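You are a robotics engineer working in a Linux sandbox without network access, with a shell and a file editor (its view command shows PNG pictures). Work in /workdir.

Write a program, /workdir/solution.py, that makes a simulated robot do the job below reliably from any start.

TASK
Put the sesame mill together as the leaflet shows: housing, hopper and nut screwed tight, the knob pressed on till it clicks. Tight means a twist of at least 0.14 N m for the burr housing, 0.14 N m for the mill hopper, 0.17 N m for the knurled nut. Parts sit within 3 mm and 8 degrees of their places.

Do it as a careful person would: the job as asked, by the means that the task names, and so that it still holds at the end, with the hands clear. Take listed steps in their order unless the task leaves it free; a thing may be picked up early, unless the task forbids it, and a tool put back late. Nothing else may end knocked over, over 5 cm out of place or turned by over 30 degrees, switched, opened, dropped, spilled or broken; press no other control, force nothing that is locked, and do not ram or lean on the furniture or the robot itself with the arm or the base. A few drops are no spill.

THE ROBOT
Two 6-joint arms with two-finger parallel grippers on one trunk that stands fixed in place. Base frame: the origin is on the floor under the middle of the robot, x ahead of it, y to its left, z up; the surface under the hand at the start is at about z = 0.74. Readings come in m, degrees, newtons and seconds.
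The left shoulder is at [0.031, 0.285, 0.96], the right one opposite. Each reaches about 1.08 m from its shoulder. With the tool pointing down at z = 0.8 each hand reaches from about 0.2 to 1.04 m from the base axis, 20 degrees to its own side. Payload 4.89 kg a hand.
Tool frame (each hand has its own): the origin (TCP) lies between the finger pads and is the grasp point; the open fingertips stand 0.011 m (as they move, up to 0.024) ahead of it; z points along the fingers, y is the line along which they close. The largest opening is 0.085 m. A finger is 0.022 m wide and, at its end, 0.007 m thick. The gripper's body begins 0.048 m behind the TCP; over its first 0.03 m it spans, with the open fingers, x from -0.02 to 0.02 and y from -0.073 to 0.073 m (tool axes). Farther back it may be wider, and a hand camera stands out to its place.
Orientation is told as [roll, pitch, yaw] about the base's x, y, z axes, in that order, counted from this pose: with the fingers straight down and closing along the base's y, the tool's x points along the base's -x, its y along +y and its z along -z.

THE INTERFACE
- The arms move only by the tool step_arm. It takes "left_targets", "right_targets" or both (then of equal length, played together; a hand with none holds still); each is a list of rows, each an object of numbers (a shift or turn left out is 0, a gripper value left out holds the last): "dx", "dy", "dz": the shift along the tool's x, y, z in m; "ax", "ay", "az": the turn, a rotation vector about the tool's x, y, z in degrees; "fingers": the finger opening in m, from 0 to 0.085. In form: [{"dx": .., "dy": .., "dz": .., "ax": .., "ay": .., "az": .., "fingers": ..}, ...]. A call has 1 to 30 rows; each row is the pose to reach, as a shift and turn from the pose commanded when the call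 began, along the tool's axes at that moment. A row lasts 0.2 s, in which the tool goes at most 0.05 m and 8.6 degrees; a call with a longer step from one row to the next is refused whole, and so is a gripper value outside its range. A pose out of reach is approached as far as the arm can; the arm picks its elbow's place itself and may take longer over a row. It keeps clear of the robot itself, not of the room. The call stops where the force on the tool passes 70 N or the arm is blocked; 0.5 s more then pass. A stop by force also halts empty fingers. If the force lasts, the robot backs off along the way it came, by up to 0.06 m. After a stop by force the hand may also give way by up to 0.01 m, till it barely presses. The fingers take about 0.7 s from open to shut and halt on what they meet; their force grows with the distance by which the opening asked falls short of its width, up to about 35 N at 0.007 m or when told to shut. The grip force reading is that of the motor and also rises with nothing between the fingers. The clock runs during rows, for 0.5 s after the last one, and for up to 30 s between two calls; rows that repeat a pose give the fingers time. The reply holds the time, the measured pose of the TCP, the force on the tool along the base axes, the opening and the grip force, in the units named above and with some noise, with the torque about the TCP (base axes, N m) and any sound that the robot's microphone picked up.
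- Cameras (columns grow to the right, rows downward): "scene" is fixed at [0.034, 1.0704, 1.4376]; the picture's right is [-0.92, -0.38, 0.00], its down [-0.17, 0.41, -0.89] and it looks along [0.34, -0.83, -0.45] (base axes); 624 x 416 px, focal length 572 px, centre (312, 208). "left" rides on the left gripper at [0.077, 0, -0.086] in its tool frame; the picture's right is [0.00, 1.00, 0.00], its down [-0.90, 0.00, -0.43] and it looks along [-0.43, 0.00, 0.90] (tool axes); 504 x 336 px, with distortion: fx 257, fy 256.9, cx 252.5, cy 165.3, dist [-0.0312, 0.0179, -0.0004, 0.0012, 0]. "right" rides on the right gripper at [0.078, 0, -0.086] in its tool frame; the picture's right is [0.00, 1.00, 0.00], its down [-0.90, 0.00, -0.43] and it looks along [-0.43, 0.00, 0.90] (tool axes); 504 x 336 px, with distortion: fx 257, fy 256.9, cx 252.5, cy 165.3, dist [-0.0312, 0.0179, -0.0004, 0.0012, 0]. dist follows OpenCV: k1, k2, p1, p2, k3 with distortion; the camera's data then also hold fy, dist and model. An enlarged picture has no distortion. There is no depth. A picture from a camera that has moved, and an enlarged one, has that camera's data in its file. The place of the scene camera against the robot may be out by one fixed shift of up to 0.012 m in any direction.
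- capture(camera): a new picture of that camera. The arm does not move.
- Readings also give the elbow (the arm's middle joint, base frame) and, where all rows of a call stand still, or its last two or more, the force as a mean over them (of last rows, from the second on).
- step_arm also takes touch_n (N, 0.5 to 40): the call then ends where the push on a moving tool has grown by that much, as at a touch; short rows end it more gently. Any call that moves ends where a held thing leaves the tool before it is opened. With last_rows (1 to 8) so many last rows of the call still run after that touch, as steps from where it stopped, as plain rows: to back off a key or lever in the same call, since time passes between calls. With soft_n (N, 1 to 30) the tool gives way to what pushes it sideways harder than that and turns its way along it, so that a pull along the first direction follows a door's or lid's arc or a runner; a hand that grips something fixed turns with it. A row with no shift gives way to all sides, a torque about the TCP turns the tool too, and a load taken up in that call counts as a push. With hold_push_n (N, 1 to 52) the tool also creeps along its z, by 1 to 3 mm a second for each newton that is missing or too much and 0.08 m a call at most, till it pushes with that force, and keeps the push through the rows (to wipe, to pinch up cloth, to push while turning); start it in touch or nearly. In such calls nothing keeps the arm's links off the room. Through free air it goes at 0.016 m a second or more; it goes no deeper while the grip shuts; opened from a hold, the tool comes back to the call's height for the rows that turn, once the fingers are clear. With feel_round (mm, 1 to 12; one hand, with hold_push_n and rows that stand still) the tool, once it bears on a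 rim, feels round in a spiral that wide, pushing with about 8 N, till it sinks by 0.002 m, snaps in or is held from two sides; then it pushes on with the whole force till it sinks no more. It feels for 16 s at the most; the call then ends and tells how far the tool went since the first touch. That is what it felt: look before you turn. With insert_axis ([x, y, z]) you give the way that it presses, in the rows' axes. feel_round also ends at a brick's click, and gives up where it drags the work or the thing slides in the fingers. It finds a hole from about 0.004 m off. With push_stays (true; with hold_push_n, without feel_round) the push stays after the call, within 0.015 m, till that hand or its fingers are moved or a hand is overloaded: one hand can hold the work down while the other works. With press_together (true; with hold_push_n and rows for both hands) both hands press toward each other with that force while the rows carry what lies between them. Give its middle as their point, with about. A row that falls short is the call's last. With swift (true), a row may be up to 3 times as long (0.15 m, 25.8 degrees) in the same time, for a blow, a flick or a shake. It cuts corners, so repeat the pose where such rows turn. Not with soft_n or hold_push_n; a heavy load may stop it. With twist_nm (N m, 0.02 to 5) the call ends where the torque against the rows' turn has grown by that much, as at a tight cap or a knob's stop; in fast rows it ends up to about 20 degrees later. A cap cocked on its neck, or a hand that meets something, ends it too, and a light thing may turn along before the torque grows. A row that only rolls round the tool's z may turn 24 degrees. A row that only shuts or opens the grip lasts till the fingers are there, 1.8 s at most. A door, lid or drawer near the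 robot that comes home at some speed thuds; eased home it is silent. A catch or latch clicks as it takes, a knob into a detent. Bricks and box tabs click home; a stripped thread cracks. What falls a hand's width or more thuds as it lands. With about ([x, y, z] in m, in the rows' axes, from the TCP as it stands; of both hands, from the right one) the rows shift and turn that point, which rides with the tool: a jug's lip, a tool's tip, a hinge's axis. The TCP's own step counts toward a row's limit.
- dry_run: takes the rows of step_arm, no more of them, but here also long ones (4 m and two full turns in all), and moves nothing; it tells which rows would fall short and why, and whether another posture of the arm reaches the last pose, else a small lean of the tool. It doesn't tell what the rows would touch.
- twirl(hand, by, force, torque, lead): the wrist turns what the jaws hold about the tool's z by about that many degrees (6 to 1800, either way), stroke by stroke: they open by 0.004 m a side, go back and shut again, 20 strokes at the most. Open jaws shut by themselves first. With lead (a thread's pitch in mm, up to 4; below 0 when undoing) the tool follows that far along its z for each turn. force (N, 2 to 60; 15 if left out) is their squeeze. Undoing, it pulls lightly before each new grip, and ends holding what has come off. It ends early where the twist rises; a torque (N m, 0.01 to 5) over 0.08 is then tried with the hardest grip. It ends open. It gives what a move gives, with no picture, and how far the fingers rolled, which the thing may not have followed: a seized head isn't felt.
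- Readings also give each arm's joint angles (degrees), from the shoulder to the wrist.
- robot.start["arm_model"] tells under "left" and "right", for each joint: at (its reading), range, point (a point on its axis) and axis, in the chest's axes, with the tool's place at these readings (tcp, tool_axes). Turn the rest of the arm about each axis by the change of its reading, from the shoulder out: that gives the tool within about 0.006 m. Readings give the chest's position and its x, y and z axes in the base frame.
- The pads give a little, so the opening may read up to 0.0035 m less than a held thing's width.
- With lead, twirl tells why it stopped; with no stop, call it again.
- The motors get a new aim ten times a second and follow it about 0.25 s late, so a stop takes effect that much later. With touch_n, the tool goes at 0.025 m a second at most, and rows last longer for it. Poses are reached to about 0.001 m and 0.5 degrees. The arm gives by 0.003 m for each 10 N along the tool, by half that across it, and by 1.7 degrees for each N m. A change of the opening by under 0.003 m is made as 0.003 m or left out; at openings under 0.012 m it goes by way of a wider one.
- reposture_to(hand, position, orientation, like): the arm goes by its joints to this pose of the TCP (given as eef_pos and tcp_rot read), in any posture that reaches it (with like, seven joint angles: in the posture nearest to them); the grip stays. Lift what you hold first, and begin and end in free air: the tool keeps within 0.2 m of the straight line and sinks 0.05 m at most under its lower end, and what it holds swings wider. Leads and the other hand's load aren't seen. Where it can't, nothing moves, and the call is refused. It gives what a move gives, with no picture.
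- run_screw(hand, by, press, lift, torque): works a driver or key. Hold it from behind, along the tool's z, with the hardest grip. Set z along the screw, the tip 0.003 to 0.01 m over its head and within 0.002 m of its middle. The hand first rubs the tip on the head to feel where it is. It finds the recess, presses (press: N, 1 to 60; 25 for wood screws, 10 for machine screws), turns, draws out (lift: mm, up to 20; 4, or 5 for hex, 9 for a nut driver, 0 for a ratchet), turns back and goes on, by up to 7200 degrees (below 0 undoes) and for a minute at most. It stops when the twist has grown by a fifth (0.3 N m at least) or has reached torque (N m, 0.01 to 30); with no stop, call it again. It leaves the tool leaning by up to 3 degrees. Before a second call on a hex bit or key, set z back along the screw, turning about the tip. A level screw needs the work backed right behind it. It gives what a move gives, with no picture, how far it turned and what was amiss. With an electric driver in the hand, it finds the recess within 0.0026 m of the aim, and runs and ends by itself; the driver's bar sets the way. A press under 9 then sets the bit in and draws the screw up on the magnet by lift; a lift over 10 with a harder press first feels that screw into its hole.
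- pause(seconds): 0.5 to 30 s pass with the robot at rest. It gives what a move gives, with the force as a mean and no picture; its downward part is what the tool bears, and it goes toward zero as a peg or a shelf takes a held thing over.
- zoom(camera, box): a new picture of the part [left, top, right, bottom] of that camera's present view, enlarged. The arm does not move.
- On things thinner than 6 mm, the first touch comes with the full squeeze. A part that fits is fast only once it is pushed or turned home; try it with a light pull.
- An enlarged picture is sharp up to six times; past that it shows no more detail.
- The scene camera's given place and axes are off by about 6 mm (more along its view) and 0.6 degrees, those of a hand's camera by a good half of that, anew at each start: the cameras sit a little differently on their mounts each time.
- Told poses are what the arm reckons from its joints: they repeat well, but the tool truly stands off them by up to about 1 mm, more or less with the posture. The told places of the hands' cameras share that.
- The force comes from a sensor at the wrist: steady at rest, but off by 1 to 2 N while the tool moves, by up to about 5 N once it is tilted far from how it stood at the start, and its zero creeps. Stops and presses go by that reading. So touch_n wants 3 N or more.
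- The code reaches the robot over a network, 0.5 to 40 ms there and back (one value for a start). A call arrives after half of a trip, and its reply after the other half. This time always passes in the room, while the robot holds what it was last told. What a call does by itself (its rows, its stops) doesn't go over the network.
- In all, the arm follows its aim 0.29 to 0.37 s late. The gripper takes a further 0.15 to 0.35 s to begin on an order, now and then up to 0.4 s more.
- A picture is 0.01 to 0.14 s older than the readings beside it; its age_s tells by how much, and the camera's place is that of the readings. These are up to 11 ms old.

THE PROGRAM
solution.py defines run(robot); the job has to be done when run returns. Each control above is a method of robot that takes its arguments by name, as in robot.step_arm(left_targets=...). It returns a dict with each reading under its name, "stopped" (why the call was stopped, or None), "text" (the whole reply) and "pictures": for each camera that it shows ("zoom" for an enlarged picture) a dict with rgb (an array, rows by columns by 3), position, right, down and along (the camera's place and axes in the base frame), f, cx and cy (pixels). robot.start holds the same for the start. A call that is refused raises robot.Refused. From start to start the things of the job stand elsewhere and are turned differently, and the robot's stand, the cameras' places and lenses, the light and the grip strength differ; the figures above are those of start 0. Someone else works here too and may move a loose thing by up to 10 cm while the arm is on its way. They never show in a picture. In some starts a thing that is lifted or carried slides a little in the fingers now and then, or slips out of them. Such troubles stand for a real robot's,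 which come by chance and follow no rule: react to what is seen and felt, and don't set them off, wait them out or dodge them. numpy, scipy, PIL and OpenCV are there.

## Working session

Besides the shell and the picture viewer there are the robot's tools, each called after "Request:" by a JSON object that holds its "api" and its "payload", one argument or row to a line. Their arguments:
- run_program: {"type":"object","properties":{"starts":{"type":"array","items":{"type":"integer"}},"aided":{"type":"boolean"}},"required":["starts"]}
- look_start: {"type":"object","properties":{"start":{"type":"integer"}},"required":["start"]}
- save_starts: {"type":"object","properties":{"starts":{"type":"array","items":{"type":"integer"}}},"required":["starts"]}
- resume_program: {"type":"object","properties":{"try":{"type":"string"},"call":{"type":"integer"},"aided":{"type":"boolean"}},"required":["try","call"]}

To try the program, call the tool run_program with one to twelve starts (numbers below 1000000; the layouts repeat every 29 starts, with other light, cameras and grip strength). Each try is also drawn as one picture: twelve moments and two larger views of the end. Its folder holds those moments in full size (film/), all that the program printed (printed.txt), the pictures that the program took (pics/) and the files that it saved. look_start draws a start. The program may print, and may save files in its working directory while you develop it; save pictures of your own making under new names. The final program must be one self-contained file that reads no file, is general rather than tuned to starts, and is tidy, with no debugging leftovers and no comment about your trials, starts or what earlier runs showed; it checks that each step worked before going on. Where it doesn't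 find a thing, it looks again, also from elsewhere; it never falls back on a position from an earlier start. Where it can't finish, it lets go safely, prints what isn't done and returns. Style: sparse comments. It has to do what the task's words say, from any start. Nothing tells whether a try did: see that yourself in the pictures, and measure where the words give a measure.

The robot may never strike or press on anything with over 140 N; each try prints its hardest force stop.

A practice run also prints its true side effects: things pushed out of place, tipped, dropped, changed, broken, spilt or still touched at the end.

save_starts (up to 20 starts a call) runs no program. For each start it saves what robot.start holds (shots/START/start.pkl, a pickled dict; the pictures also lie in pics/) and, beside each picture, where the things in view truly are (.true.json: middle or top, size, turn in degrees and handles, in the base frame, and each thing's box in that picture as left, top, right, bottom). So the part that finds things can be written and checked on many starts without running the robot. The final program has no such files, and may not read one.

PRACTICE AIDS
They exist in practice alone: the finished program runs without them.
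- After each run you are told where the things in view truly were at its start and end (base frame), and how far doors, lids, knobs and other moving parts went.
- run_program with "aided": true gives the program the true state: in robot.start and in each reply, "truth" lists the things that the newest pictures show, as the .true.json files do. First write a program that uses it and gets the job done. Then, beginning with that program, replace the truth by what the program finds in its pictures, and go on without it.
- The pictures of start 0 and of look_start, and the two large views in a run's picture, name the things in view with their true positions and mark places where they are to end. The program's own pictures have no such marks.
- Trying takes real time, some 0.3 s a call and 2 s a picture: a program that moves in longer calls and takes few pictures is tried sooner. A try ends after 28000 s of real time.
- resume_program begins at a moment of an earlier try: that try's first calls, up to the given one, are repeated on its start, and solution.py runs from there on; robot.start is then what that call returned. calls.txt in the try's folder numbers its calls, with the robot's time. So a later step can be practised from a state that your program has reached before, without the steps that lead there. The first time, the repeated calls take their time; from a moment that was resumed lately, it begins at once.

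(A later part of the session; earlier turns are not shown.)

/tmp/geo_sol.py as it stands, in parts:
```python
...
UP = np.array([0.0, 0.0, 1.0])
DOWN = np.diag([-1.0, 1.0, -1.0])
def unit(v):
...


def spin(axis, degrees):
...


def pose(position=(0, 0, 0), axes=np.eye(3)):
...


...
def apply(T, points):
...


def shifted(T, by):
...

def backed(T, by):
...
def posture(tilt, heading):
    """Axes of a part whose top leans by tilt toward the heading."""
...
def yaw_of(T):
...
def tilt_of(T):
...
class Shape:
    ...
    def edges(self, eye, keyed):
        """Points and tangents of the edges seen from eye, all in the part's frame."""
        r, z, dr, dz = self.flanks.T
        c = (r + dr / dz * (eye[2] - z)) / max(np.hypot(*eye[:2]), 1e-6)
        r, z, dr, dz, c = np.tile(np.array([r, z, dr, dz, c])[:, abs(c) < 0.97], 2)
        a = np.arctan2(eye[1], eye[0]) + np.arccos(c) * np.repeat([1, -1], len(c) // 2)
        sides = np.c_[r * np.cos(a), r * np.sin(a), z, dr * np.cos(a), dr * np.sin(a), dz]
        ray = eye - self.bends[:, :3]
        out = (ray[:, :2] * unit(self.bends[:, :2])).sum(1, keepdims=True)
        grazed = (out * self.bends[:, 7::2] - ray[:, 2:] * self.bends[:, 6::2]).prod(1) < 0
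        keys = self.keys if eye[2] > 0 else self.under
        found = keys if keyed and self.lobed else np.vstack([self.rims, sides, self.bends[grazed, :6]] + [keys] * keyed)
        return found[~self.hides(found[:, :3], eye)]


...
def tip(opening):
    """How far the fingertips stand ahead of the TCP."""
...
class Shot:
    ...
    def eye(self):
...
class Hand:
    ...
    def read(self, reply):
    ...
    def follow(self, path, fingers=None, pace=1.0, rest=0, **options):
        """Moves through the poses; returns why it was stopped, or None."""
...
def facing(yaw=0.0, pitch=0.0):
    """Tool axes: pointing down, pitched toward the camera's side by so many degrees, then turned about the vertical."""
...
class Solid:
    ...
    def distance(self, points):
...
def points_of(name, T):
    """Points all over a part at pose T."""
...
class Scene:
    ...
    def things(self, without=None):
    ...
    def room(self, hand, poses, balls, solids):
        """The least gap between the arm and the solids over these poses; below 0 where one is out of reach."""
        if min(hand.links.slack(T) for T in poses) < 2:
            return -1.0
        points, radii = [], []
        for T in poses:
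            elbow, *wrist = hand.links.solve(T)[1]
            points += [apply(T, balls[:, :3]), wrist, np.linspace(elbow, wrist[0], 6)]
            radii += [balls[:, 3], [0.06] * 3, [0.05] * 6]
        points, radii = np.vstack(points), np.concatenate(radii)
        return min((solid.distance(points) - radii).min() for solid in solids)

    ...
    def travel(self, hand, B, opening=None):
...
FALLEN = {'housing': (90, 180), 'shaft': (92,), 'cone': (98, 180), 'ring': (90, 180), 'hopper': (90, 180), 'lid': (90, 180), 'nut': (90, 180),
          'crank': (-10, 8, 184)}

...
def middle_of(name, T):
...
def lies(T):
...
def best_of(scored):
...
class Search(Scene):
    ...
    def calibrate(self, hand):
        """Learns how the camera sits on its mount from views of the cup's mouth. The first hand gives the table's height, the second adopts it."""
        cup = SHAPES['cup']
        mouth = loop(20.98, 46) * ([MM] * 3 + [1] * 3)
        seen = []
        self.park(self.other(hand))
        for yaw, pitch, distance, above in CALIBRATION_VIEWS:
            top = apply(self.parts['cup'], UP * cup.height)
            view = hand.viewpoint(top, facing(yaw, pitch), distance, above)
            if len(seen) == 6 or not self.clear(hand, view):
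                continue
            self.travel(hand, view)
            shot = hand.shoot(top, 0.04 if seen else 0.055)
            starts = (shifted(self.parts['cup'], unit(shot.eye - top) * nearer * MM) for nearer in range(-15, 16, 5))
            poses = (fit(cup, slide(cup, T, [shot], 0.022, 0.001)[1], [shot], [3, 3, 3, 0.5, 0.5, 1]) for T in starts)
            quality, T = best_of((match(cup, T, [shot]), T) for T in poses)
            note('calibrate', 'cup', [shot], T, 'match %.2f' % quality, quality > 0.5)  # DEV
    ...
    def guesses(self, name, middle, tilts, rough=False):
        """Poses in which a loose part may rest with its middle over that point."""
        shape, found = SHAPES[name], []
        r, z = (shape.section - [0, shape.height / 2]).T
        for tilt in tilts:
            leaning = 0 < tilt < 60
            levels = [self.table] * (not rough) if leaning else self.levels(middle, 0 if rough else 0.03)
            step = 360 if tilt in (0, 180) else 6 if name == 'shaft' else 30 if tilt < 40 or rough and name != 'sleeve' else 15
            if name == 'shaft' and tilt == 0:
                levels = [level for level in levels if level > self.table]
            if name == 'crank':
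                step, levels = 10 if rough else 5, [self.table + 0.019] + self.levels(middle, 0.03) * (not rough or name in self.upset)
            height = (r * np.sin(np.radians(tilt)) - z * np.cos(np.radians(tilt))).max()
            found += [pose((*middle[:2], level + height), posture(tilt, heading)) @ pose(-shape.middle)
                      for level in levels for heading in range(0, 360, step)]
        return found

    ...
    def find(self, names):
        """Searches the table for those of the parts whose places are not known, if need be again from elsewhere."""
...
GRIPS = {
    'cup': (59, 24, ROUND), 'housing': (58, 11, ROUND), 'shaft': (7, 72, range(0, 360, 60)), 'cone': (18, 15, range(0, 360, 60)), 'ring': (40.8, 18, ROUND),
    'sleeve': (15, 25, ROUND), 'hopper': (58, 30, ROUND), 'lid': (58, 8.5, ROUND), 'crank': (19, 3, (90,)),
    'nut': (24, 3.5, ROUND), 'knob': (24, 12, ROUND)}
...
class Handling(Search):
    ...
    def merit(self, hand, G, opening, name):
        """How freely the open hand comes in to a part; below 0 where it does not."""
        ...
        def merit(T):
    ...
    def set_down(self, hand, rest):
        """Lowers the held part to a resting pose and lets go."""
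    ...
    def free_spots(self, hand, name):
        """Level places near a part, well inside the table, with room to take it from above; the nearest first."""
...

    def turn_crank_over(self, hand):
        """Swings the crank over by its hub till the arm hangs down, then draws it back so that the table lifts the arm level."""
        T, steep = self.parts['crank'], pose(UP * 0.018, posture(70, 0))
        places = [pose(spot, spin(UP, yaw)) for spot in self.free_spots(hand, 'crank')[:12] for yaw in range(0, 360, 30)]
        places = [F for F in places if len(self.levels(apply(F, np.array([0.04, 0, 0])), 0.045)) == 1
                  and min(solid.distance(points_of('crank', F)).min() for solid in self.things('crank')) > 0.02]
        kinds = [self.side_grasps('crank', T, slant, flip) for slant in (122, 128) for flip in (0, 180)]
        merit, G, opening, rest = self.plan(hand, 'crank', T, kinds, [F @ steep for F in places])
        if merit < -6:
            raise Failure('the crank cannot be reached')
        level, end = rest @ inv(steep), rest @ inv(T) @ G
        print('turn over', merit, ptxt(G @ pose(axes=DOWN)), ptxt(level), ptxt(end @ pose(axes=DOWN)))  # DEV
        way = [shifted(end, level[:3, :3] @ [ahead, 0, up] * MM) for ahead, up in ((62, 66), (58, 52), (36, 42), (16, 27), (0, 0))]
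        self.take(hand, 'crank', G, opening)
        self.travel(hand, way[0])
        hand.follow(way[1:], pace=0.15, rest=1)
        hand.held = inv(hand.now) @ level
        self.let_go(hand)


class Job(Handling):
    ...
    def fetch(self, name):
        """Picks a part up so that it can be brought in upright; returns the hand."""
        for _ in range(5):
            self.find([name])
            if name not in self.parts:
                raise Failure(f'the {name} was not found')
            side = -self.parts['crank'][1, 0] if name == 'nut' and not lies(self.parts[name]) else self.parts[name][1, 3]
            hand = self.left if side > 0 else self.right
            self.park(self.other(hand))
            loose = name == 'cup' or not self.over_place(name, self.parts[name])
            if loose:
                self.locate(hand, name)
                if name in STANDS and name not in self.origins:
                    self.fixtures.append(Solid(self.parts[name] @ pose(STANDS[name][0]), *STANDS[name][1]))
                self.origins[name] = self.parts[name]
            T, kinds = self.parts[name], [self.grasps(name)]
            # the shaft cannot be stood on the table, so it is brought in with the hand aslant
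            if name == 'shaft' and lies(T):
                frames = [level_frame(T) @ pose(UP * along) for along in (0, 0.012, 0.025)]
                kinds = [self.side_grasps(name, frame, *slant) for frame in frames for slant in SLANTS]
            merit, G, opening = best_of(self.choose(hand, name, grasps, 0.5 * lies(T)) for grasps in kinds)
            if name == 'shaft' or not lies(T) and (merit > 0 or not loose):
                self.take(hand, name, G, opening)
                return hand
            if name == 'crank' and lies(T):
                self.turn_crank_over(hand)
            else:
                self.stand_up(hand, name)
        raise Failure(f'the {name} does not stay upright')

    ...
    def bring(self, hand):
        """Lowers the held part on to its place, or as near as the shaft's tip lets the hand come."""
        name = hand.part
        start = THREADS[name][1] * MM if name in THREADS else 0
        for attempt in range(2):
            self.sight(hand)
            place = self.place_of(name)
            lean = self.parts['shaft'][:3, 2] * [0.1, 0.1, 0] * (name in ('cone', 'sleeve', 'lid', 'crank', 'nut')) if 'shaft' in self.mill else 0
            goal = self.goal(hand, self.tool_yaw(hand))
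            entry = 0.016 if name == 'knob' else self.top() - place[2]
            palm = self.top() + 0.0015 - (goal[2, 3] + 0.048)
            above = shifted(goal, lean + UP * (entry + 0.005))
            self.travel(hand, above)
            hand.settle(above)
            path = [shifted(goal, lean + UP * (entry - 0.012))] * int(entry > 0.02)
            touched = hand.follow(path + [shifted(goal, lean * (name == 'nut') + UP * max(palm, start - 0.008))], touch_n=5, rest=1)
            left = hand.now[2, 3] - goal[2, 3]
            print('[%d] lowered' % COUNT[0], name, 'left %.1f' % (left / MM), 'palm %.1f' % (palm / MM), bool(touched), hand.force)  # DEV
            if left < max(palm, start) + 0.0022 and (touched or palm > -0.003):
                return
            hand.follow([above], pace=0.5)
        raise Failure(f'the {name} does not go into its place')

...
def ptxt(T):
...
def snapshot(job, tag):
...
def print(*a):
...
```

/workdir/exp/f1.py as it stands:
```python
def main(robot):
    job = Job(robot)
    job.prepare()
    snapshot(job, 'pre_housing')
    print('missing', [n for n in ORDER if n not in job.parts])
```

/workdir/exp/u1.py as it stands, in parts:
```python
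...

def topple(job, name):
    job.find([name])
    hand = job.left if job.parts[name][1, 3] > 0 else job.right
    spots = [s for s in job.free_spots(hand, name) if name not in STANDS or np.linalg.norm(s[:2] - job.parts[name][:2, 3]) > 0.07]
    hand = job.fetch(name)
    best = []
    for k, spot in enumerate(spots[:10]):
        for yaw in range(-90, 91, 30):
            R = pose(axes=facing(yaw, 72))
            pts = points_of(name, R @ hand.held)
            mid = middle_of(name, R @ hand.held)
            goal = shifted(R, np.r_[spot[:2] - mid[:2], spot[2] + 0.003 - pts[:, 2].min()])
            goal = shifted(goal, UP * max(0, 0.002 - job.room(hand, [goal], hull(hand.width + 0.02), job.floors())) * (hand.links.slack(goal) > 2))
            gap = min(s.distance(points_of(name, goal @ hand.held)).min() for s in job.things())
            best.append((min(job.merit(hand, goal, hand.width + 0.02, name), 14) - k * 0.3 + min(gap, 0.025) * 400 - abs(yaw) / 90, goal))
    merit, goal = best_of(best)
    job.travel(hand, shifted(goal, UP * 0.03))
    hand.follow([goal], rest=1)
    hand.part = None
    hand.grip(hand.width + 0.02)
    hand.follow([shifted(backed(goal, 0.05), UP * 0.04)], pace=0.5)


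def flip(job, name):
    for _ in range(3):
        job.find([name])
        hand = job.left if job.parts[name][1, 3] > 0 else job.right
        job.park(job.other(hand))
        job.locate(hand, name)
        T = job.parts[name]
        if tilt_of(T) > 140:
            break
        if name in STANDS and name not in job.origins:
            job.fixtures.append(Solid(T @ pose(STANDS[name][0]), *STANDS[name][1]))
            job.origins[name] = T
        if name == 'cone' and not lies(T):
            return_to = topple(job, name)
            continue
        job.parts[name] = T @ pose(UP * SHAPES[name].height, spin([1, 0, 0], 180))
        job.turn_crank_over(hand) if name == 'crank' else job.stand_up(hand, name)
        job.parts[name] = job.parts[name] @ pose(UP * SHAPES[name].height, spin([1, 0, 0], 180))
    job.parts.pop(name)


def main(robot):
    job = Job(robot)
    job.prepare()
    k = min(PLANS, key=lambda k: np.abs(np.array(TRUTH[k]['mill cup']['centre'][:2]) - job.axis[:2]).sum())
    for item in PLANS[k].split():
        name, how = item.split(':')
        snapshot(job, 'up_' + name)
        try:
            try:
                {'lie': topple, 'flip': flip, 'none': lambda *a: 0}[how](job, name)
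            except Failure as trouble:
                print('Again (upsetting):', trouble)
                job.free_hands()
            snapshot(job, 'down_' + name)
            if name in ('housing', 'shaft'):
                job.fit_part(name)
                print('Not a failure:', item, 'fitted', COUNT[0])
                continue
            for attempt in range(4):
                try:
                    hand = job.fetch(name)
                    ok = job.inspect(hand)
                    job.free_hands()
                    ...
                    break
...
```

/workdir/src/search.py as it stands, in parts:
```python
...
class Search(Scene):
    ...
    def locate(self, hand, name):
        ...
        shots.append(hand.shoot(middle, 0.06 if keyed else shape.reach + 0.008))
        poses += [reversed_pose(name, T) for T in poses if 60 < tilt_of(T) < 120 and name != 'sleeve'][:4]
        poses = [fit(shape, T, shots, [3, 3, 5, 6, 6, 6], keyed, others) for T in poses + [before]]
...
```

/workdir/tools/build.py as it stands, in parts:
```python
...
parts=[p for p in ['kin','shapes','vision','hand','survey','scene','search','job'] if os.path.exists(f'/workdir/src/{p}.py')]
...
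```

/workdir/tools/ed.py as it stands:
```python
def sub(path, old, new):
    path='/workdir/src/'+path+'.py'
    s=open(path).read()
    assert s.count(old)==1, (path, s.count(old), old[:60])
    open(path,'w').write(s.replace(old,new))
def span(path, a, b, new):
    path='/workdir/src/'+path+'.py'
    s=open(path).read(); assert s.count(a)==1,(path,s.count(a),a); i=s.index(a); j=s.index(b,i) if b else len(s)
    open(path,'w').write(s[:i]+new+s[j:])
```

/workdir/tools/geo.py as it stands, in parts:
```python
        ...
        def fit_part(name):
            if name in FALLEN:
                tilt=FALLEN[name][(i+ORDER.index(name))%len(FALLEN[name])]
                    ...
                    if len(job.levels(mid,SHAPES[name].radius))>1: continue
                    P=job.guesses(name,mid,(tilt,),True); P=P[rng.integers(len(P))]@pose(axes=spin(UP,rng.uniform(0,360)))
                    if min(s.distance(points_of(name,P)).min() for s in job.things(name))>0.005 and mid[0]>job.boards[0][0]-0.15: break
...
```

View /tmp/m.png

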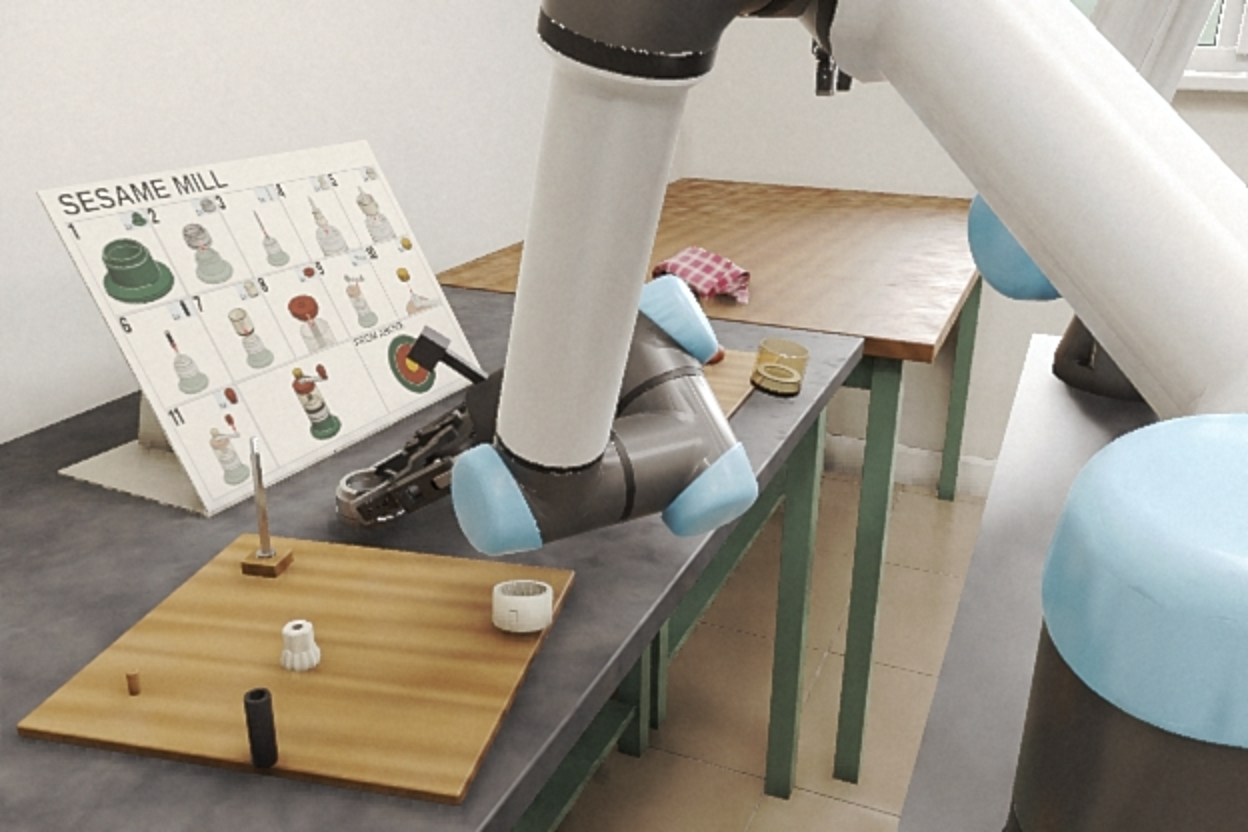

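```bash
cd /workdir && python - <<'EOF'
exec(open('/workdir/tools/ed.py').read())
sub('scene',"radii += [balls[:, 3], [0.06] * 3, [0.05] * 6]","radii += [balls[:, 3], [0.085, 0.07, 0.06], [0.06] * 6]")
sub('shapes',"keys = self.keys if eye[2] > 0 else self.under","keys = self.keys if eye[2] > self.middle[2] else self.under")
sub('search',"'crank': (-10, 8, 184)","'crank': (-10, 8, 90, 184)")
sub('search',"""            found += [pose((*middle[:2], level + height), posture(tilt, heading)) @ pose(-shape.middle)
                      for level in levels for heading in range(0, 360, step)]""","""            rolls = (-87, 87) if name == 'crank' and tilt == 90 else (0,)
            found += [pose((*middle[:2], level + height), posture(tilt, heading) @ spin(UP, roll)) @ pose(-shape.middle)
                      for level in levels for heading in range(0, 360, step) for roll in rolls]""")
sub('search',"step, levels = 10 if rough else 5, [self.table + 0.019] + self.levels(middle, 0.03) * (not rough or name in self.upset)",
 "rests = [self.table + 0.019] * (tilt != 90)\n                step, levels = 10 if rough else 5, rests + self.levels(middle, 0.03) * (not rough or name in self.upset)")
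sub('search',"if 60 < tilt_of(T) < 120 and name != 'sleeve'][:4]","if 60 < tilt_of(T) < 120 and name not in ('sleeve', 'crank')][:4]")
sub('job',"    def turn_crank_over(self, hand):","""    def tip_crank(self, hand):
        \"\"\"Pushes a crank that stands on its edge over on to its underside.\"\"\"
        T = self.parts['crank']
        way = -unit(T[:3, 2] * [1, 1, 0])
        fingertips = middle_of('crank', T) + UP * 0.004 - way * 0.022
        start = max((backed(pose(fingertips, facing(yaw_of(T) + turn)), tip(0)) for turn in range(0, 360, 90)),
                    key=lambda G: self.merit(hand, G, 0, 'crank'))
        self.travel(hand, backed(start, 0.03), 0)
        if not hand.follow([start], touch_n=4):
            hand.follow([shifted(start, way * 0.026)], touch_n=5)
        hand.follow([backed(hand.aim, 0.03)], pace=0.5)
        self.parts['crank'] = pose(T[:3, 3] + (way - UP) * 0.01, spin(UP, yaw_of(T)))

    def turn_crank_over(self, hand):""")
sub('job',"""            if name == 'crank' and lies(T):
                self.turn_crank_over(hand)
""","""            if name == 'crank' and tilt_of(T) > 140:
                self.turn_crank_over(hand)
            elif name == 'crank' and lies(T):
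                self.tip_crank(hand)
""")
EOF
sed -i 's/P=P\[rng.integers(len(P))\]@pose(axes=spin(UP,rng.uniform(0,360)))/P=P[rng.integers(len(P))]@pose(axes=spin(UP,rng.uniform(0,360)*(name!="crank")))/' tools/geo.py
python tools/build.py --exp exp/f1.py --out /tmp/geo_sol.py && (SOL=/tmp/geo_sol.py timeout 560 python tools/geo.py > /tmp/g1.txt 2>&1 & FALL=1 SOL=/tmp/geo_sol.py timeout 560 python tools/geo.py 0 1 2 3 4 5 6 7 > /tmp/g2.txt 2>&1; wait); cat /tmp/g1.txt /tmp/g2.txt | sed 's/rows.*leaflet/leaflet/' | cut -c1-220
```

```text
0 ok leaflet 42 ('sleeve',) [] [] 16s
1 ok leaflet 58 ('crank',) [] [] 14s
2 ok leaflet 10 ('sleeve',) [] [] 15s
3 ok leaflet 50 ('crank',) [] [] 14s
4 ok leaflet 183 ('knob',) [] [] 14s
5 ok leaflet 30 ('knob',) ['knob5.0'] [] 15s
6 ok leaflet 50 ('knob',) [] [] 14s
7 ok leaflet 38 ('knob',) [] [] 14s
8 ok leaflet 44 ('ring',) [] [] 15s
9 ok leaflet 51 ('knob',) [] [] 19s
10 ok leaflet 197 ('sleeve',) [] [] 13s
11 ok leaflet 63 ('sleeve',) [] [] 14s
12 ok leaflet 46 ('hopper',) ['lid9.9'] [] 24s
13 ok leaflet 45 ('ring',) [] [] 15s
14 ok leaflet 52 ('sleeve',) [] [] 13s
15 ok leaflet 34 ('housing',) [] [] 17s
16 ok leaflet 46 ('hopper',) ['ring4.5'] [] 21s
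17 ok leaflet 51 ('housing',) [] [] 18s
18 ok leaflet 22 ('ring',) [] [] 13s
19 ok leaflet 82 ('shaft',) ['housing10.7'] [] 15s
20 ok leaflet 290 ('sleeve',) [] [] 12s
21 ok leaflet 39 ('knob',) ['knob9.9'] [] 19s
22 ok leaflet 47 ('housing',) [] [] 13s
23 ok leaflet 60 ('housing',) [] [] 11s
24 ok leaflet 72 ('housing',) [] [] 17s
25 ok leaflet 85 ('crank',) [] [] 13s
26 ok leaflet 45 ('crank',) [] [] 14s
27 ok leaflet 159 ('knob',) [] [] 9s
28 ok leaflet 86 ('crank',) [] [] 13s
0 ok leaflet 21 ('sleeve',) ['shaft1.0'] [] 69s
1 ok leaflet 12 ('shaft',) [] [] 59s
2 ok leaflet 9 ('hopper',) ['lid10.7'] [] 71s
Traceback (most recent call last):
  File "/workdir/tools/geo.py", line 70, in <module>
    m.step=name; job.fit_part(name)
                 ~~~~~~~~~~~~^^^^^^
  File "/workdir/tools/geo.py", line 55, in fit_part
    P=job.guesses(name,mid,(tilt,),True); P=P[rng.integers(len(P))]@pose(axes=spin(UP,rng.uniform(0,360)*(name!="crank")))
                                              ~~~~~~~~~~~~^^^^^^^^
  File "numpy/random/_generator.pyx", line 677, in numpy.random._generator.Generator.integers
  File "numpy/random/_bounded_integers.pyx", line 1334, in numpy.random._bounded_integers._rand_int64
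ValueError: high <= 0
```

```bash
cd /workdir && python - <<'EOF'
exec(open('/workdir/tools/ed.py').read())
span('search',"        for tilt in tilts:\n            leaning","            height = (r *","""        for tilt in tilts:
            leaning = 0 < abs(tilt) < 60
            if leaning and rough:
                continue
            levels = [self.table] if leaning and name != 'crank' else self.levels(middle, 0 if rough else 0.03)
            step = 360 if tilt in (0, 180) else 6 if name == 'shaft' else 30 if tilt < 40 or rough and name != 'sleeve' else 15
            if name == 'shaft' and tilt == 0:
                levels = [level for level in levels if level > self.table]
            if name == 'crank':
                step, levels = 10 if rough else 5, [self.table + 0.019] * (tilt != 90) + levels * (not rough or name in self.upset)
""")
EOF
sed -i "s/            if name in FALLEN:/            if name in FALLEN:\n                job.upset.add(name)/; s/P=job.guesses(name,mid,(tilt,),True)/P=job.guesses(name,mid,(tilt,),abs(tilt)>60)/" tools/geo.py
python - <<'EOF'
s=open('/workdir/exp/u1.py').read()
s=s.replace(s[:s.index('def topple')],"""PLANS = {10: 'crank:flip cone:lie nut:flip ring:flip', 11: 'crank:side knob:flip cone:flip hopper:flip', 14: 'cone:flip crank:side crank:flip lid:flip',
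         20: 'knob:flip crank:flip ring:flip housing:none shaft:lie'}


def lay_crank(job):
    job.find(['crank'])
    hand = job.left if job.parts['crank'][1, 3] > 0 else job.right
    T = job.parts['crank']
    spots = job.free_spots(hand, 'crank')
    hand = job.fetch('crank')
    places = [pose(spot, spin(UP, yaw_of(T) + a)) for spot in spots for a in (0, 30, -30, 60, -60)]
    places = [F for F in places if len(job.levels(apply(F, np.array([0.04, 0, 0])), 0.045)) == 1
              and min(solid.distance(points_of('crank', F)).min() for solid in job.things('crank')) > 0.03]
    job.set_down(hand, places[0])


def side(job, name):
    lay_crank(job)
    usual, GRIPS['crank'] = GRIPS['crank'], (19, 5.3, (0, 180))
    try:
        topple(job, name, 80)
    finally:
        GRIPS['crank'] = usual


""")
s=s.replace("def topple(job, name):","def topple(job, name, pitch=68):").replace("facing(yaw, 72)","facing(yaw, pitch)").replace("for yaw in range(-90, 91, 30)","for yaw in range(-180, 180, 15)")
s=s.replace("def flip(job, name):\n","def flip(job, name):\n    if name == 'crank':\n        lay_crank(job)\n")
s=s.replace("        if name == 'cone' and not lies(T):\n            return_to = topple(job, name)\n            continue\n","        if name == 'cone' and not lies(T):\n            topple(job, name)\n            continue\n")
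s=s.replace("'flip': flip,","'flip': flip, 'side': side,").replace("snapshot(job, 'up_' + name)","snapshot(job, 'up_' + name + how)").replace("snapshot(job, 'down_' + name)","snapshot(job, 'down_' + name + how)")
s=s.replace("    merit, goal = best_of(best)\n","    merit, goal = best_of(best)\n    print('topple', merit, ptxt(goal @ pose(axes=DOWN)))\n")
s=s.replace("for attempt in range(4):","for attempt in range(2):")
open('/workdir/exp/u2.py','w').write(s)
EOF
python tools/build.py --exp exp/u2.py;  python tools/build.py --exp exp/f1.py --out /tmp/geo_sol.py; (FALL=1 SOL=/tmp/geo_sol.py python tools/geo.py 3 4 5 6 7 8 9 10 11 12 13 14 > /tmp/g2.txt 2>&1 &)
```

```text
(no output)
```

Request:
{"api": "run_program", "payload": {
  "starts": [10,11,14,20]
}}

```text
start 10: the program ran to its end; ended at 936 s after 476 calls; force stops 0; side effects: none; picture: runs/042_start10/film.png
truly, at the start (base frame, m): mill cup middle [0.7, 0.037, 0.763], turned -118.0 degrees; mill shaft middle [0.724, 0.199, 0.803], turned -92.0 degrees; cone burr middle [0.596, 0.34, 0.762], turned -109.0 degrees; ring burr middle [0.505, 0.449, 0.752], turned 139.0 degrees; spacer sleeve middle [0.761, 0.33, 0.771], turned 4.0 degrees; hopper lid middle [0.509, -0.395, 0.757], turned 102.0 degrees; mill crank middle [0.682, -0.215, 0.768], turned -83.0 degrees; burr housing middle [0.477, 0.201, 0.761], turned -20.0 degrees; mill hopper middle [0.583, -0.051, 0.765], turned -118.0 degrees; knurled nut middle [0.602, -0.258, 0.757], turned 27.0 degrees; crank knob middle [0.756, -0.294, 0.752], turned 170.0 degrees; crank board middle [0.597, -0.264, 0.749], turned -83.0 degrees; burr board middle [0.637, 0.282, 0.752], turned -92.0 degrees
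truly, at the end (base frame, m): mill cup middle [0.7, 0.037, 0.763], turned -118.0 degrees; mill shaft middle [0.724, 0.199, 0.803], turned -92.0 degrees; cone burr middle [0.716, 0.378, 0.762], turned 76.0 degrees; ring burr middle [0.496, 0.456, 0.752], turned 132.0 degrees; spacer sleeve middle [0.761, 0.33, 0.771], turned 4.0 degrees; hopper lid middle [0.509, -0.395, 0.757], turned 102.0 degrees; mill crank middle [0.61, -0.199, 0.755], turned -62.0 degrees; burr housing middle [0.477, 0.201, 0.761], turned -20.0 degrees; mill hopper middle [0.583, -0.051, 0.765], turned -118.0 degrees; knurled nut middle [0.605, -0.247, 0.757], turned 66.0 degrees; crank knob middle [0.756, -0.294, 0.752], turned 170.0 degrees
Again: the right arm cannot look there 160
Again: the right arm cannot look there 160
Not a failure: cone:lie True 258
[271] STOP 0.0304 0.0 stopped in row 3 (right hand): the held thing left the tool; the commanded pose is now the measured one
Again (upsetting): the nut slipped out
Again: the nut was not gripped 308
Again: the nut was not gripped 318
Not a failure: ring:flip True 475
end t=936 calls=476

start 11: the program ran to its end; ended at 1295 s after 597 calls; force stops 0; side effects: none; picture: runs/042_start11/film.png
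truly, at the start (base frame, m): mill cup middle [0.607, -0.056, 0.763], turned -117.0 degrees; mill shaft middle [0.608, 0.189, 0.803], turned -87.0 degrees; cone burr middle [0.515, 0.286, 0.762], turned -22.0 degrees; ring burr middle [0.572, 0.061, 0.752], turned 158.0 degrees; spacer sleeve middle [0.64, 0.314, 0.771], turned 151.0 degrees; hopper lid middle [0.381, -0.42, 0.755], turned -15.0 degrees; mill crank middle [0.614, -0.252, 0.768], turned -90.0 degrees; burr housing middle [0.453, 0.471, 0.755], turned 150.0 degrees; mill hopper middle [0.407, -0.099, 0.765], turned 89.0 degrees; knurled nut middle [0.517, -0.32, 0.757], turned -17.0 degrees; crank knob middle [0.551, -0.447, 0.752], turned 127.0 degrees; burr board middle [0.513, 0.265, 0.752], turned -87.0 degrees; crank board middle [0.524, -0.29, 0.749], turned -90.0 degrees; mill leaflet middle [0.811, 0.046, 0.873], turned -85.0 degrees
truly, at the end (base frame, m): mill cup middle [0.607, -0.056, 0.763], turned -117.0 degrees; mill shaft middle [0.608, 0.189, 0.803], turned -87.0 degrees; cone burr middle [0.452, 0.307, 0.762], turned 106.0 degrees; ring burr middle [0.572, 0.061, 0.752], turned 158.0 degrees; spacer sleeve middle [0.64, 0.314, 0.771], turned 151.0 degrees; hopper lid middle [0.381, -0.42, 0.755], turned -15.0 degrees; mill crank middle [0.508, -0.116, 0.748], turned -163.0 degrees; burr housing middle [0.453, 0.471, 0.755], turned 150.0 degrees; mill hopper middle [0.406, -0.09, 0.765], turned 80.0 degrees; knurled nut middle [0.517, -0.32, 0.757], turned -17.0 degrees; crank knob middle [0.526, -0.458, 0.755], turned 51.0 degrees; napkin middle [0.612, -0.744, 0.763], its own corners [[0.62, -0.76, 0.74], [0.703, -0.728, 0.741], [0.553, -0.725, 0.793], [0.518, -0.7, 0.741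]], 15% lying open; crank board middle [0.524, -0.29, 0.749], turned -90.0 degrees; burr board middle [0.513, 0.265, 0.752], turned -87.0 degrees
[134] SOUND heard: thud
Again: the crank does not stay upright 201
Again: the crank does not stay upright 241
[255] held knob (548.7 -449.6 760.1 t9.2>56 y60.3) SLID match 0.56 (14.8 -0.1 -27.7 t57.6>-180 y179.9) -> (16.2 -0.0 -24.7 t66.4>179 y179.3) kept 0.25
Not a failure: knob:flip True 339
Not a failure: cone:flip True 479
[555] held hopper (421.7 -119.0 792.7 t99.3>120 y-159.1) SLID match 0.36 (16.6 -0.0 2.1 t129.9>-179 y-122.7) -> (14.9 0.2 5.4 t139.1>-179 y-127.2) kep
Not a failure: hopper:flip True 596
end t=1295 calls=597

start 14: the program ran to its end; ended at 1204 s after 587 calls; force stops 0; side effects: none; picture: runs/042_start14/film.png
truly, at the start (base frame, m): mill cup middle [0.612, -0.031, 0.763], turned 94.0 degrees; mill shaft middle [0.588, 0.112, 0.803], turned -100.0 degrees; cone burr middle [0.51, 0.225, 0.762], turned -135.0 degrees; ring burr middle [0.715, 0.361, 0.752], turned 114.0 degrees; spacer sleeve middle [0.712, 0.248, 0.762], turned -61.0 degrees; hopper lid middle [0.558, -0.153, 0.754], turned 63.0 degrees; mill crank middle [0.615, -0.254, 0.768], turned -86.0 degrees; burr housing middle [0.452, 0.078, 0.762], turned 85.0 degrees; mill hopper middle [0.45, -0.451, 0.771], turned -176.0 degrees; knurled nut middle [0.561, -0.321, 0.757], turned -120.0 degrees; crank knob middle [0.495, -0.525, 0.752], turned -130.0 degrees; burr board middle [0.514, 0.207, 0.752], turned -100.0 degrees; crank board middle [0.527, -0.298, 0.749], turned -86.0 degrees; napkin middle [0.612, -0.794, 0.763], its own corners [[0.62, -0.81, 0.74], [0.703, -0.778, 0.741], [0.552,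 -0.775, 0.793], [0.517, -0.751, 0.741]], 15% lying open; mill leaflet middle [0.834, -0.085, 0.873], turned -93.0 degrees
truly, at the end (base frame, m): mill cup middle [0.612, -0.031, 0.763], turned 94.0 degrees; mill shaft middle [0.588, 0.112, 0.803], turned -100.0 degrees; cone burr middle [0.548, 0.302, 0.762], turned -101.0 degrees; ring burr middle [0.715, 0.361, 0.752], turned 114.0 degrees; spacer sleeve middle [0.712, 0.248, 0.762], turned -61.0 degrees; hopper lid middle [0.57, -0.088, 0.749], turned -169.0 degrees; mill crank middle [0.441, -0.226, 0.758], turned -180.0 degrees; burr housing middle [0.452, 0.078, 0.762], turned 85.0 degrees; mill hopper middle [0.45, -0.451, 0.771], turned -176.0 degrees; knurled nut middle [0.561, -0.321, 0.757], turned -120.0 degrees; crank knob middle [0.495, -0.525, 0.752], turned -130.0 degrees; crank board middle [0.527, -0.298, 0.749], turned -86.0 degrees; napkin middle [0.612, -0.794, 0.763], its own corners [[0.62, -0.81, 0.74], [0.703, -0.778, 0.741], [0.552, -0.775, 0.793], [0.517, -0.751, 0.741]], 15% lying open
[229] held cone (547.7 300.8 769.8 t2.8>-51 y-153.5) SLID match 0.29 (20.5 0.5 -29.5 t58.3>-180 y-138.1) -> (20.0 1.1 -31.0 t57.0>-177 y-136.6) kept 0
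[268] held cone (538.0 294.6 782.6 t98.7>29 y-151.9) SLID match 0.71 (-2.1 -0.5 -15.6 t130.3>0 y179.9) -> (-0.5 -0.1 -15.9 t130.2>-1 y179.2) kept 0.23
Not a failure: cone:flip True 309
Not a failure: crank:side True 391
Again: the crank cannot be reached 477
Again: the crank was not gripped 524
Again (upsetting): the lid is not where it was
Not a failure: lid:flip True 586
end t=1204 calls=587

start 20: the program ran to its end; ended at 981 s after 519 calls; force stops 0; side effects: none; picture: runs/042_start20/film.png
truly, at the start (base frame, m): mill cup middle [0.628, -0.015, 0.763], turned -130.0 degrees; mill shaft middle [0.642, 0.154, 0.803], turned -100.0 degrees; cone burr middle [0.609, 0.197, 0.762], turned -26.0 degrees; ring burr middle [0.589, 0.313, 0.761], turned 131.0 degrees; spacer sleeve middle [0.645, 0.36, 0.771], turned -25.0 degrees; hopper lid middle [0.458, -0.495, 0.755], turned 0.0 degrees; mill crank middle [0.663, -0.297, 0.768], turned -85.0 degrees; burr housing middle [0.5, 0.122, 0.763], turned 135.0 degrees; mill hopper middle [0.639, -0.133, 0.765], turned -31.0 degrees; knurled nut middle [0.516, -0.302, 0.757], turned 169.0 degrees; crank knob middle [0.572, -0.546, 0.752], turned -143.0 degrees; crank board middle [0.577, -0.343, 0.749], turned -85.0 degrees; burr board middle [0.566, 0.248, 0.752], turned -100.0 degrees
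truly, at the end (base frame, m): mill cup middle [0.629, -0.016, 0.763], turned -133.0 degrees; mill shaft middle [0.628, -0.016, 0.833], turned -14.0 degrees; cone burr middle [0.609, 0.197, 0.762], turned -26.0 degrees; ring burr middle [0.594, 0.312, 0.761], turned 100.0 degrees; spacer sleeve middle [0.645, 0.36, 0.771], turned -25.0 degrees; hopper lid middle [0.458, -0.495, 0.755], turned 0.0 degrees; mill crank middle [0.596, -0.265, 0.758], turned -114.0 degrees; burr housing middle [0.629, -0.016, 0.793], turned 62.0 degrees; mill hopper middle [0.639, -0.132, 0.765], turned -30.0 degrees; knurled nut middle [0.516, -0.302, 0.757], turned 169.0 degrees; crank knob middle [0.571, -0.542, 0.755], turned 37.0 degrees; crank board middle [0.577, -0.343, 0.749], turned -85.0 degrees
[113] held knob (572.3 -548.3 753.9 t1.3>96 y90.3) SLID match 0.60 (14.0 -0.1 -27.9 t57.9>-180 y-179.5) -> (20.5 0.1 -30.2 t59.1>-179 y-178.9) kept 0.
Not a failure: knob:flip True 196
Again (upsetting): the crank was not gripped
Not a failure: crank:flip True 243
[276] held ring (591.9 311.9 769.4 t7.9>-102 y-24.1) SLID match 0.28 (13.6 0.5 -22.4 t58.4>180 y93.9) -> (12.2 -0.5 -24.0 t51.1>176 y91.1) kept 0.17
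[337] held ring (593.4 312.5 771.0 t2.5>80 y99.1) SLID match 0.65 (13.9 -0.8 -21.9 t58.1>180 y-124.2) -> (11.5 -0.1 -22.2 t60.3>-180 y-121.2) kept 0.1
Not a failure: ring:flip True 360
Not a failure: housing:none fitted 401
Again: the shaft was not gripped.
Again: the shaft was not gripped.
[512] held shaft (678.8 71.5 826.5 t55.7>-119 y-163.2) SLID match 0.58 (44.0 -0.5 -55.6 t58.2>180 y134.8) -> (42.0 0.1 -56.0 t55.6>-180 y137.2) kept 0
Not a failure: shaft:lie fitted 518
end t=981 calls=519
```

```bash
cd /workdir; sed 's/rows.*leaflet/leaflet/' /tmp/g2.txt | cut -c1-200; f(){ grep -v "calibrate\|stroke\|boards" runs/042_start$1/trace.txt | sed -n "/$2/,/$3/p" | grep -v "glance" | sed 's/ free .*//; s/\([0-9]\.[0-9]\)[0-9]\{5,\}/\1/' | cut -c1-190; echo; }; f 10 up_crankflip up_conelie; f 10 up_nutflip up_ringflip; f 11 up_crankside up_knobflip; f 14 up_crankside up_lidflip; f 20 up_crankflip up_ringflip; f 20 up_shaftlie "end t"
```

```text
3 ok leaflet 21 ('housing',) ['shaft-3.9'] [] 67s
4 ok leaflet 131 ('ring',) ['cone10.9', 'crank11.3'] [] 57s
5 ok leaflet 13 ('shaft',) ['crank11.2'] [] 67s
6 ok leaflet 8 ('lid',) ['cone6.9'] [] 67s
7 ok leaflet -4 ('shaft',) ['shaft-13.1', 'crank-5.2'] [] 58s
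8 ok leaflet 44 ('ring',) ['crank11.0'] ['Again: the left arm finds no clear way.', 'Again: the left arm finds no clear way.'] 247s
9 ok leaflet -15 ('crank',) ['crank0.3', 'crank11.3', 'crank11.3', 'crank11.3', 'crank11.3', 'crank11.3', 'crank11.3', 'crank11.3', 'crank11.3', 'crank11.3', 'crank11.3', 'crank11.3', 'crank11.3', 'cr
10 ok leaflet 136 ('shaft',) ['crank6.7'] [] 62s
11 ok leaflet 6 ('shaft',) [] [] 68s
12 FAIL crank the crank cannot be reached leaflet 35 ('hopper',) [] ['Again: the crank cannot be reached.', 'Again: the crank cannot be reached.'] 163s
13 ok leaflet 4 ('shaft',) ['shaft9.3'] [] 65s
14 ok leaflet 40 ('ring',) ['cone7.1'] [] 68s
[101] snapshot up_crankflip t=201
[106] locate crank (678.9 -183.9 759.0 t0.0>-173 y-83.1) match 0.77 0.72
[113] gripped crank 0.0189 merit 14.3 (679.0 -184.8 785.2 t0.2>123 y-83.5)
[116] held crank (619.9 -184.2 768.5 t0.3>58 y-143.0) kept match 0.71 (-1.0 -0.1 -26.2 t0.2>26 y0.4) -> (-0.8 -0.2 -26.6 t0.3>168 y0.8) kept 0.70
[125] locate crank (620.3 -184.1 749.1 t0.0>-95 y-144.2) match 0.76 0.66
turn over 13.3 (631.7 -175.8 773.6 t58.0>36 y35.8) (594.3 -169.1 749.4 t0.0>-9 y-60.0) (586.1 -155.0 776.5 t52.0>120 y-60.0)
[128] gripped crank 0.0189 merit 14.6 (631.7 -176.0 773.6 t57.9>36 y35.9)
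[137] locate crank (594.4 -170.2 761.9 t175.3>-43 y-60.9) match 0.71 0.68
[137] snapshot down_crankflip t=287
Again: the right arm cannot look there 160
Again: the right arm cannot look there 160
[160] snapshot up_conelie t=352

[258] snapshot up_nutflip t=523
[263] locate nut (602.4 -258.9 748.9 t0.0>177 y-0.0) match 0.79 0.66
stand up 15.4 (602.4 -277.6 775.1 t50.0>-90 y90.0) (595.1 -263.1 761.5 t90.0>30 y120.0) (587.1 -267.7 780.2 t40.0>-150 y-150.0)
[270] gripped nut 0.0229 merit 18.0 (602.9 -278.3 775.5 t50.2>-90 y90.2)
[271] STOP 0.0304 0.0 stopped in row 3 (right hand): the held thing left the tool; the commanded pose is now the measured one
Again (upsetting): the nut slipped out
[273] snapshot down_nutflip t=557
[302] locate nut (604.3 -247.4 749.9 t0.0>-174 y0.0) match 0.74 0.64
[306] gripped nut 0.0424 merit 18.0 (604.0 -247.8 788.5 t0.3>-45 y0.0)
Again: the nut was not gripped 308
[312] locate nut (604.4 -247.2 749.6 t0.0>-179 y0.0) match 0.75 0.64
[316] gripped nut 0.0424 merit 18.0 (604.4 -248.2 790.2 t0.4>-101 y-44.6)
Again: the nut was not gripped 318
[318] snapshot up_ringflip t=634

[99] snapshot up_crankside t=199
[104] locate crank (612.9 -219.3 759.3 t0.0>147 y-90.0) match 0.79 0.75
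[111] gripped crank 0.0189 merit 14.3 (612.7 -219.7 786.5 t0.2>63 y-90.0)
[114] held crank (561.6 -189.3 769.6 t1.0>44 y-120.0) kept match 0.79 (-0.5 0.3 -27.2 t0.2>-27 y0.0) -> (-0.4 0.2 -27.2 t0.8>179 y-0.2) kept 0.77
[123] locate crank (561.0 -190.0 749.3 t0.0>-95 y-119.2) match 0.78 0.75
[129] gripped crank 0.0189 merit 18.0 (561.1 -190.7 778.9 t0.4>60 y-29.5)
topple 23.1 (510.2 -90.0 828.5 t80.0>105 y-75.0)
[134] SOUND heard: thud
[135] snapshot down_crankside t=278
[165] locate crank (632.9 401.3 749.3 t91.9>93 y-174.4) match 0.75 0.75
[173] locate crank (636.7 401.4 744.5 t92.7>-87 y173.4) match 0.74 0.81
[181] locate crank (634.0 402.0 754.2 t94.3>93 y-170.9) match 0.75 0.77
[189] locate crank (634.2 400.7 758.2 t92.4>-87 y171.7) match 0.75 0.73
[197] locate crank (633.9 401.8 754.9 t93.5>93 y-171.9) match 0.75 0.74
Again: the crank does not stay upright 201
[205] locate crank (634.7 400.9 755.7 t92.4>-87 y175.1) match 0.74 0.74
[213] locate crank (634.7 401.7 752.1 t93.8>93 y-171.9) match 0.74 0.76
[221] locate crank (635.3 401.1 753.0 t92.3>-87 y178.8) match 0.74 0.73
[229] locate crank (631.2 401.9 755.9 t94.0>93 y-172.3) match 0.75 0.77
[237] locate crank (633.5 400.6 760.0 t92.1>-87 y-174.3) match 0.70 0.71
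Again: the crank does not stay upright 241
[241] snapshot up_knobflip t=623

[309] snapshot up_crankside t=560
[314] locate crank (612.5 -222.8 759.8 t0.0>-143 y-86.5) match 0.79 0.71
[321] gripped crank 0.0188 merit 14.3 (612.6 -222.8 786.3 t0.3>112 y-86.2)
[324] held crank (553.5 -222.2 768.3 t1.0>79 y-116.2) kept match 0.79 (-0.1 -0.2 -26.5 t0.3>18 y-0.3) -> (0.2 -0.3 -27.3 t0.5>174 y-0.6) kept 0.73
[332] locate crank (554.4 -222.1 749.7 t0.0>-112 y-115.9) match 0.76 0.73
[339] gripped crank 0.0188 merit 18.0 (554.5 -221.7 779.8 t0.5>28 y-25.5)
topple 23.1 (458.5 -198.9 828.6 t80.0>105 y-75.0)
[345] snapshot down_crankside t=634
[375] locate crank (469.1 -222.3 748.9 t0.0>165 y-162.3) match 0.81 0.74
[383] gripped crank 0.0188 merit 3.1 (469.2 -221.7 775.7 t0.4>-59 y-162.7)
[385] held crank (469.6 -221.8 773.7 t0.1>173 y-161.2) kept match 0.79 (0.2 0.7 -26.8 t0.4>-76 y0.4) -> (0.3 -0.3 -26.8 t0.4>-79 y1.6) kept 0.79
[387] held crank (469.2 -222.5 768.7 t0.1>-177 y-162.4) kept match 0.78 (0.3 -0.3 -26.8 t0.4>-79 y1.6) -> (0.3 -0.3 -26.8 t0.4>-83 y1.7) kept 0.78
Not a failure: crank:side True 391
[391] snapshot up_crankflip t=742
[396] locate crank (469.1 -223.0 749.8 t0.0>158 y-163.3) match 0.80 0.76
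stand up 5.8 (457.7 -226.5 779.0 t30.0>-163 y-163.3) (469.1 -223.0 749.5 t0.0>-8 y180.0) (457.2 -223.0 778.7 t30.0>-180 y-180.0)
[403] gripped crank 0.0188 merit 6.8 (457.0 -226.2 778.9 t30.1>-164 y-163.2)
[408] held crank (469.1 -222.1 769.6 t0.3>125 y-179.5) kept match 0.75 (3.8 0.4 -31.5 t30.1>180 y0.0) -> (3.6 -0.3 -31.6 t30.4>-180 y0.8) kept 0.74
[416] locate crank (469.4 -224.0 749.6 t0.0>46 y179.6) match 0.79 0.75
[424] gripped crank 0.0188 merit 2.0 (470.1 -223.7 776.9 t0.3>108 y179.4)
[429] held crank (470.2 -222.1 769.1 t0.8>37 y-162.1) kept match 0.79 (0.8 0.1 -27.3 t0.3>108 y0.2) -> (0.7 -0.3 -27.9 t0.7>164 y0.7) kept 0.72
[438] locate crank (469.6 -223.4 749.2 t0.0>159 y-163.3) match 0.81 0.76
turn over 16.7 (483.1 -219.4 773.7 t58.0>17 y16.7) (469.6 -223.4 749.5 t0.0>-74 y-30.0) (455.5 -215.3 776.6 t52.0>150 y-30.0)
[443] gripped crank 0.0188 merit 17.7 (482.9 -220.0 773.7 t57.8>17 y16.7)
[452] locate crank (469.1 -224.8 763.6 t175.1>-21 y-28.3) match 0.83 0.74
[452] snapshot down_crankflip t=904
[477] locate crank (469.6 -224.8 762.4 t174.6>-15 y-28.3) match 0.83 0.74
Again: the crank cannot be reached 477
[481] locate crank (469.4 -224.9 762.9 t174.9>-22 y-28.3) match 0.83 0.75
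turn over -5.0 (456.4 -218.0 775.2 t57.1>152 y-29.2) (470.0 -225.1 749.5 t0.0>11 y180.0) (487.4 -225.1 775.7 t58.0>0 y-0.0)
[488] gripped crank 0.0188 merit -4.3 (456.7 -218.0 775.4 t57.0>152 y-28.4)
[497] locate crank (463.9 -225.7 749.4 t0.0>87 y180.0) match 0.80 0.75
stand up 6.3 (452.0 -225.7 778.6 t30.0>180 y180.0) (463.9 -225.7 749.5 t0.0>91 y180.0) (452.0 -225.7 778.7 t30.0>180 y180.0)
[504] gripped crank 0.0188 merit 7.3 (451.5 -226.3 779.1 t30.0>180 y-180.0)
[507] held crank (463.8 -225.9 770.1 t0.5>-4 y179.6) kept match 0.77 (4.0 -0.7 -31.9 t30.0>180 y0.0) -> (3.8 -0.4 -31.9 t30.5>180 y-0.4) kept 0.75
[515] locate crank (463.8 -225.7 750.7 t0.0>34 y-180.0) match 0.78 0.76
stand up 6.0 (451.9 -225.7 779.9 t30.0>-180 y-180.0) (463.8 -225.7 749.5 t0.0>-42 y180.0) (451.9 -225.7 778.7 t30.0>180 y180.0)
[522] gripped crank 0.0 merit 7.0 (451.8 -225.8 781.6 t30.4>-180 y179.9)
Again: the crank was not gripped 524
[524] snapshot up_lidflip t=1082

[196] snapshot up_crankflip t=378
[200] locate crank (659.8 -265.8 759.6 t0.0>-107 y-84.8) match 0.79 0.76
[207] gripped crank 0.0187 merit 14.3 (659.2 -266.0 786.4 t0.4>32 y-84.5)
[210] held crank (607.1 -236.0 768.2 t1.2>49 y-113.5) kept match 0.79 (-0.2 0.8 -26.8 t0.4>-63 y-0.3) -> (-0.1 -0.0 -27.7 t0.5>-169 y0.4) kept 0.50
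[218] locate crank (607.7 -236.0 748.8 t0.0>7 y-114.0) match 0.76 0.75
turn over -1.9 (613.5 -223.1 773.3 t58.0>66 y66.0) (577.7 -236.0 749.6 t0.0>-102 y-60.0) (569.6 -221.9 776.7 t52.0>120 y-60.0)
[222] gripped crank 0.0279 merit -0.7 (621.8 -206.7 786.8 t55.3>66 y66.4)
Again (upsetting): the crank was not gripped
[224] snapshot down_crankflip t=435
[228] locate crank (607.6 -236.0 749.2 t0.0>-86 y-114.0) match 0.75 0.77
[235] gripped crank 0.0187 merit 18.0 (607.7 -236.3 776.2 t0.3>156 y-114.1)
[237] held crank (608.1 -236.0 774.0 t0.7>62 y-114.7) kept match 0.78 (-0.3 -0.3 -27.0 t0.3>90 y0.1) -> (-0.2 -0.1 -27.4 t0.9>151 y-0.6) kept 0.75
[239] held crank (607.7 -236.7 769.5 t0.5>-171 y-114.2) kept match 0.77 (-0.2 -0.1 -27.4 t0.9>151 y-0.6) -> (-0.3 -0.1 -27.3 t0.9>146 y-0.6) kept 0.77
Not a failure: crank:flip True 243
[243] snapshot up_ringflip t=474

[401] snapshot up_shaftlie t=774
[405] locate shaft (642.1 154.1 750.1 t0.0>180 y28.6) match 0.62 0.49
[412] gripped shaft 0.0073 merit 18.0 (641.5 153.9 846.3 t0.2>89 y-1.4)
topple 24.0 (680.8 198.5 838.4 t68.0>180 y0.0)
[417] snapshot down_shaftlie t=801
[477] locate shaft (740.0 200.1 756.1 t92.3>-180 y86.2) match 0.43 0.42
[482] gripped shaft 0.0 merit 17.3 (672.3 199.8 781.2 t34.3>180 y0.4)
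Again: the shaft was not gripped.
[488] locate shaft (741.1 199.7 754.3 t89.9>-179 y91.3) match 0.47 0.42
[495] gripped shaft 0.0 merit 17.8 (661.4 198.3 781.0 t36.1>-179 y1.4)
Again: the shaft was not gripped.
[501] locate shaft (741.2 198.9 754.8 t92.4>179 y85.1) match 0.43 0.40
[508] gripped shaft 0.0079 merit 2.5 (673.6 199.7 776.1 t34.2>-180 y-0.9)
[511] mill housing (629.3 -15.5 778.8 t0.0>-82 y61.9) match 0.76
[512] held shaft (678.8 71.5 826.5 t55.7>-119 y-163.2) SLID match 0.58 (44.0 -0.5 -55.6 t58.2>180 y134.8) -> (42.0 0.1 -56.0 t55.6>-180 y137.2) kept 0.42
[516] lowered shaft left 1.7 palm -83.8 True [ 1.2 -1.3  1.7]
Not a failure: shaft:lie fitted 518
end t=981 calls=519
```

```bash
cd /workdir && python tools/showlog.py 042_start10 042_start11 042_start14 042_start20 -k '(locate|held) crank' -c 8 -s 0.4
```

```text
69
```

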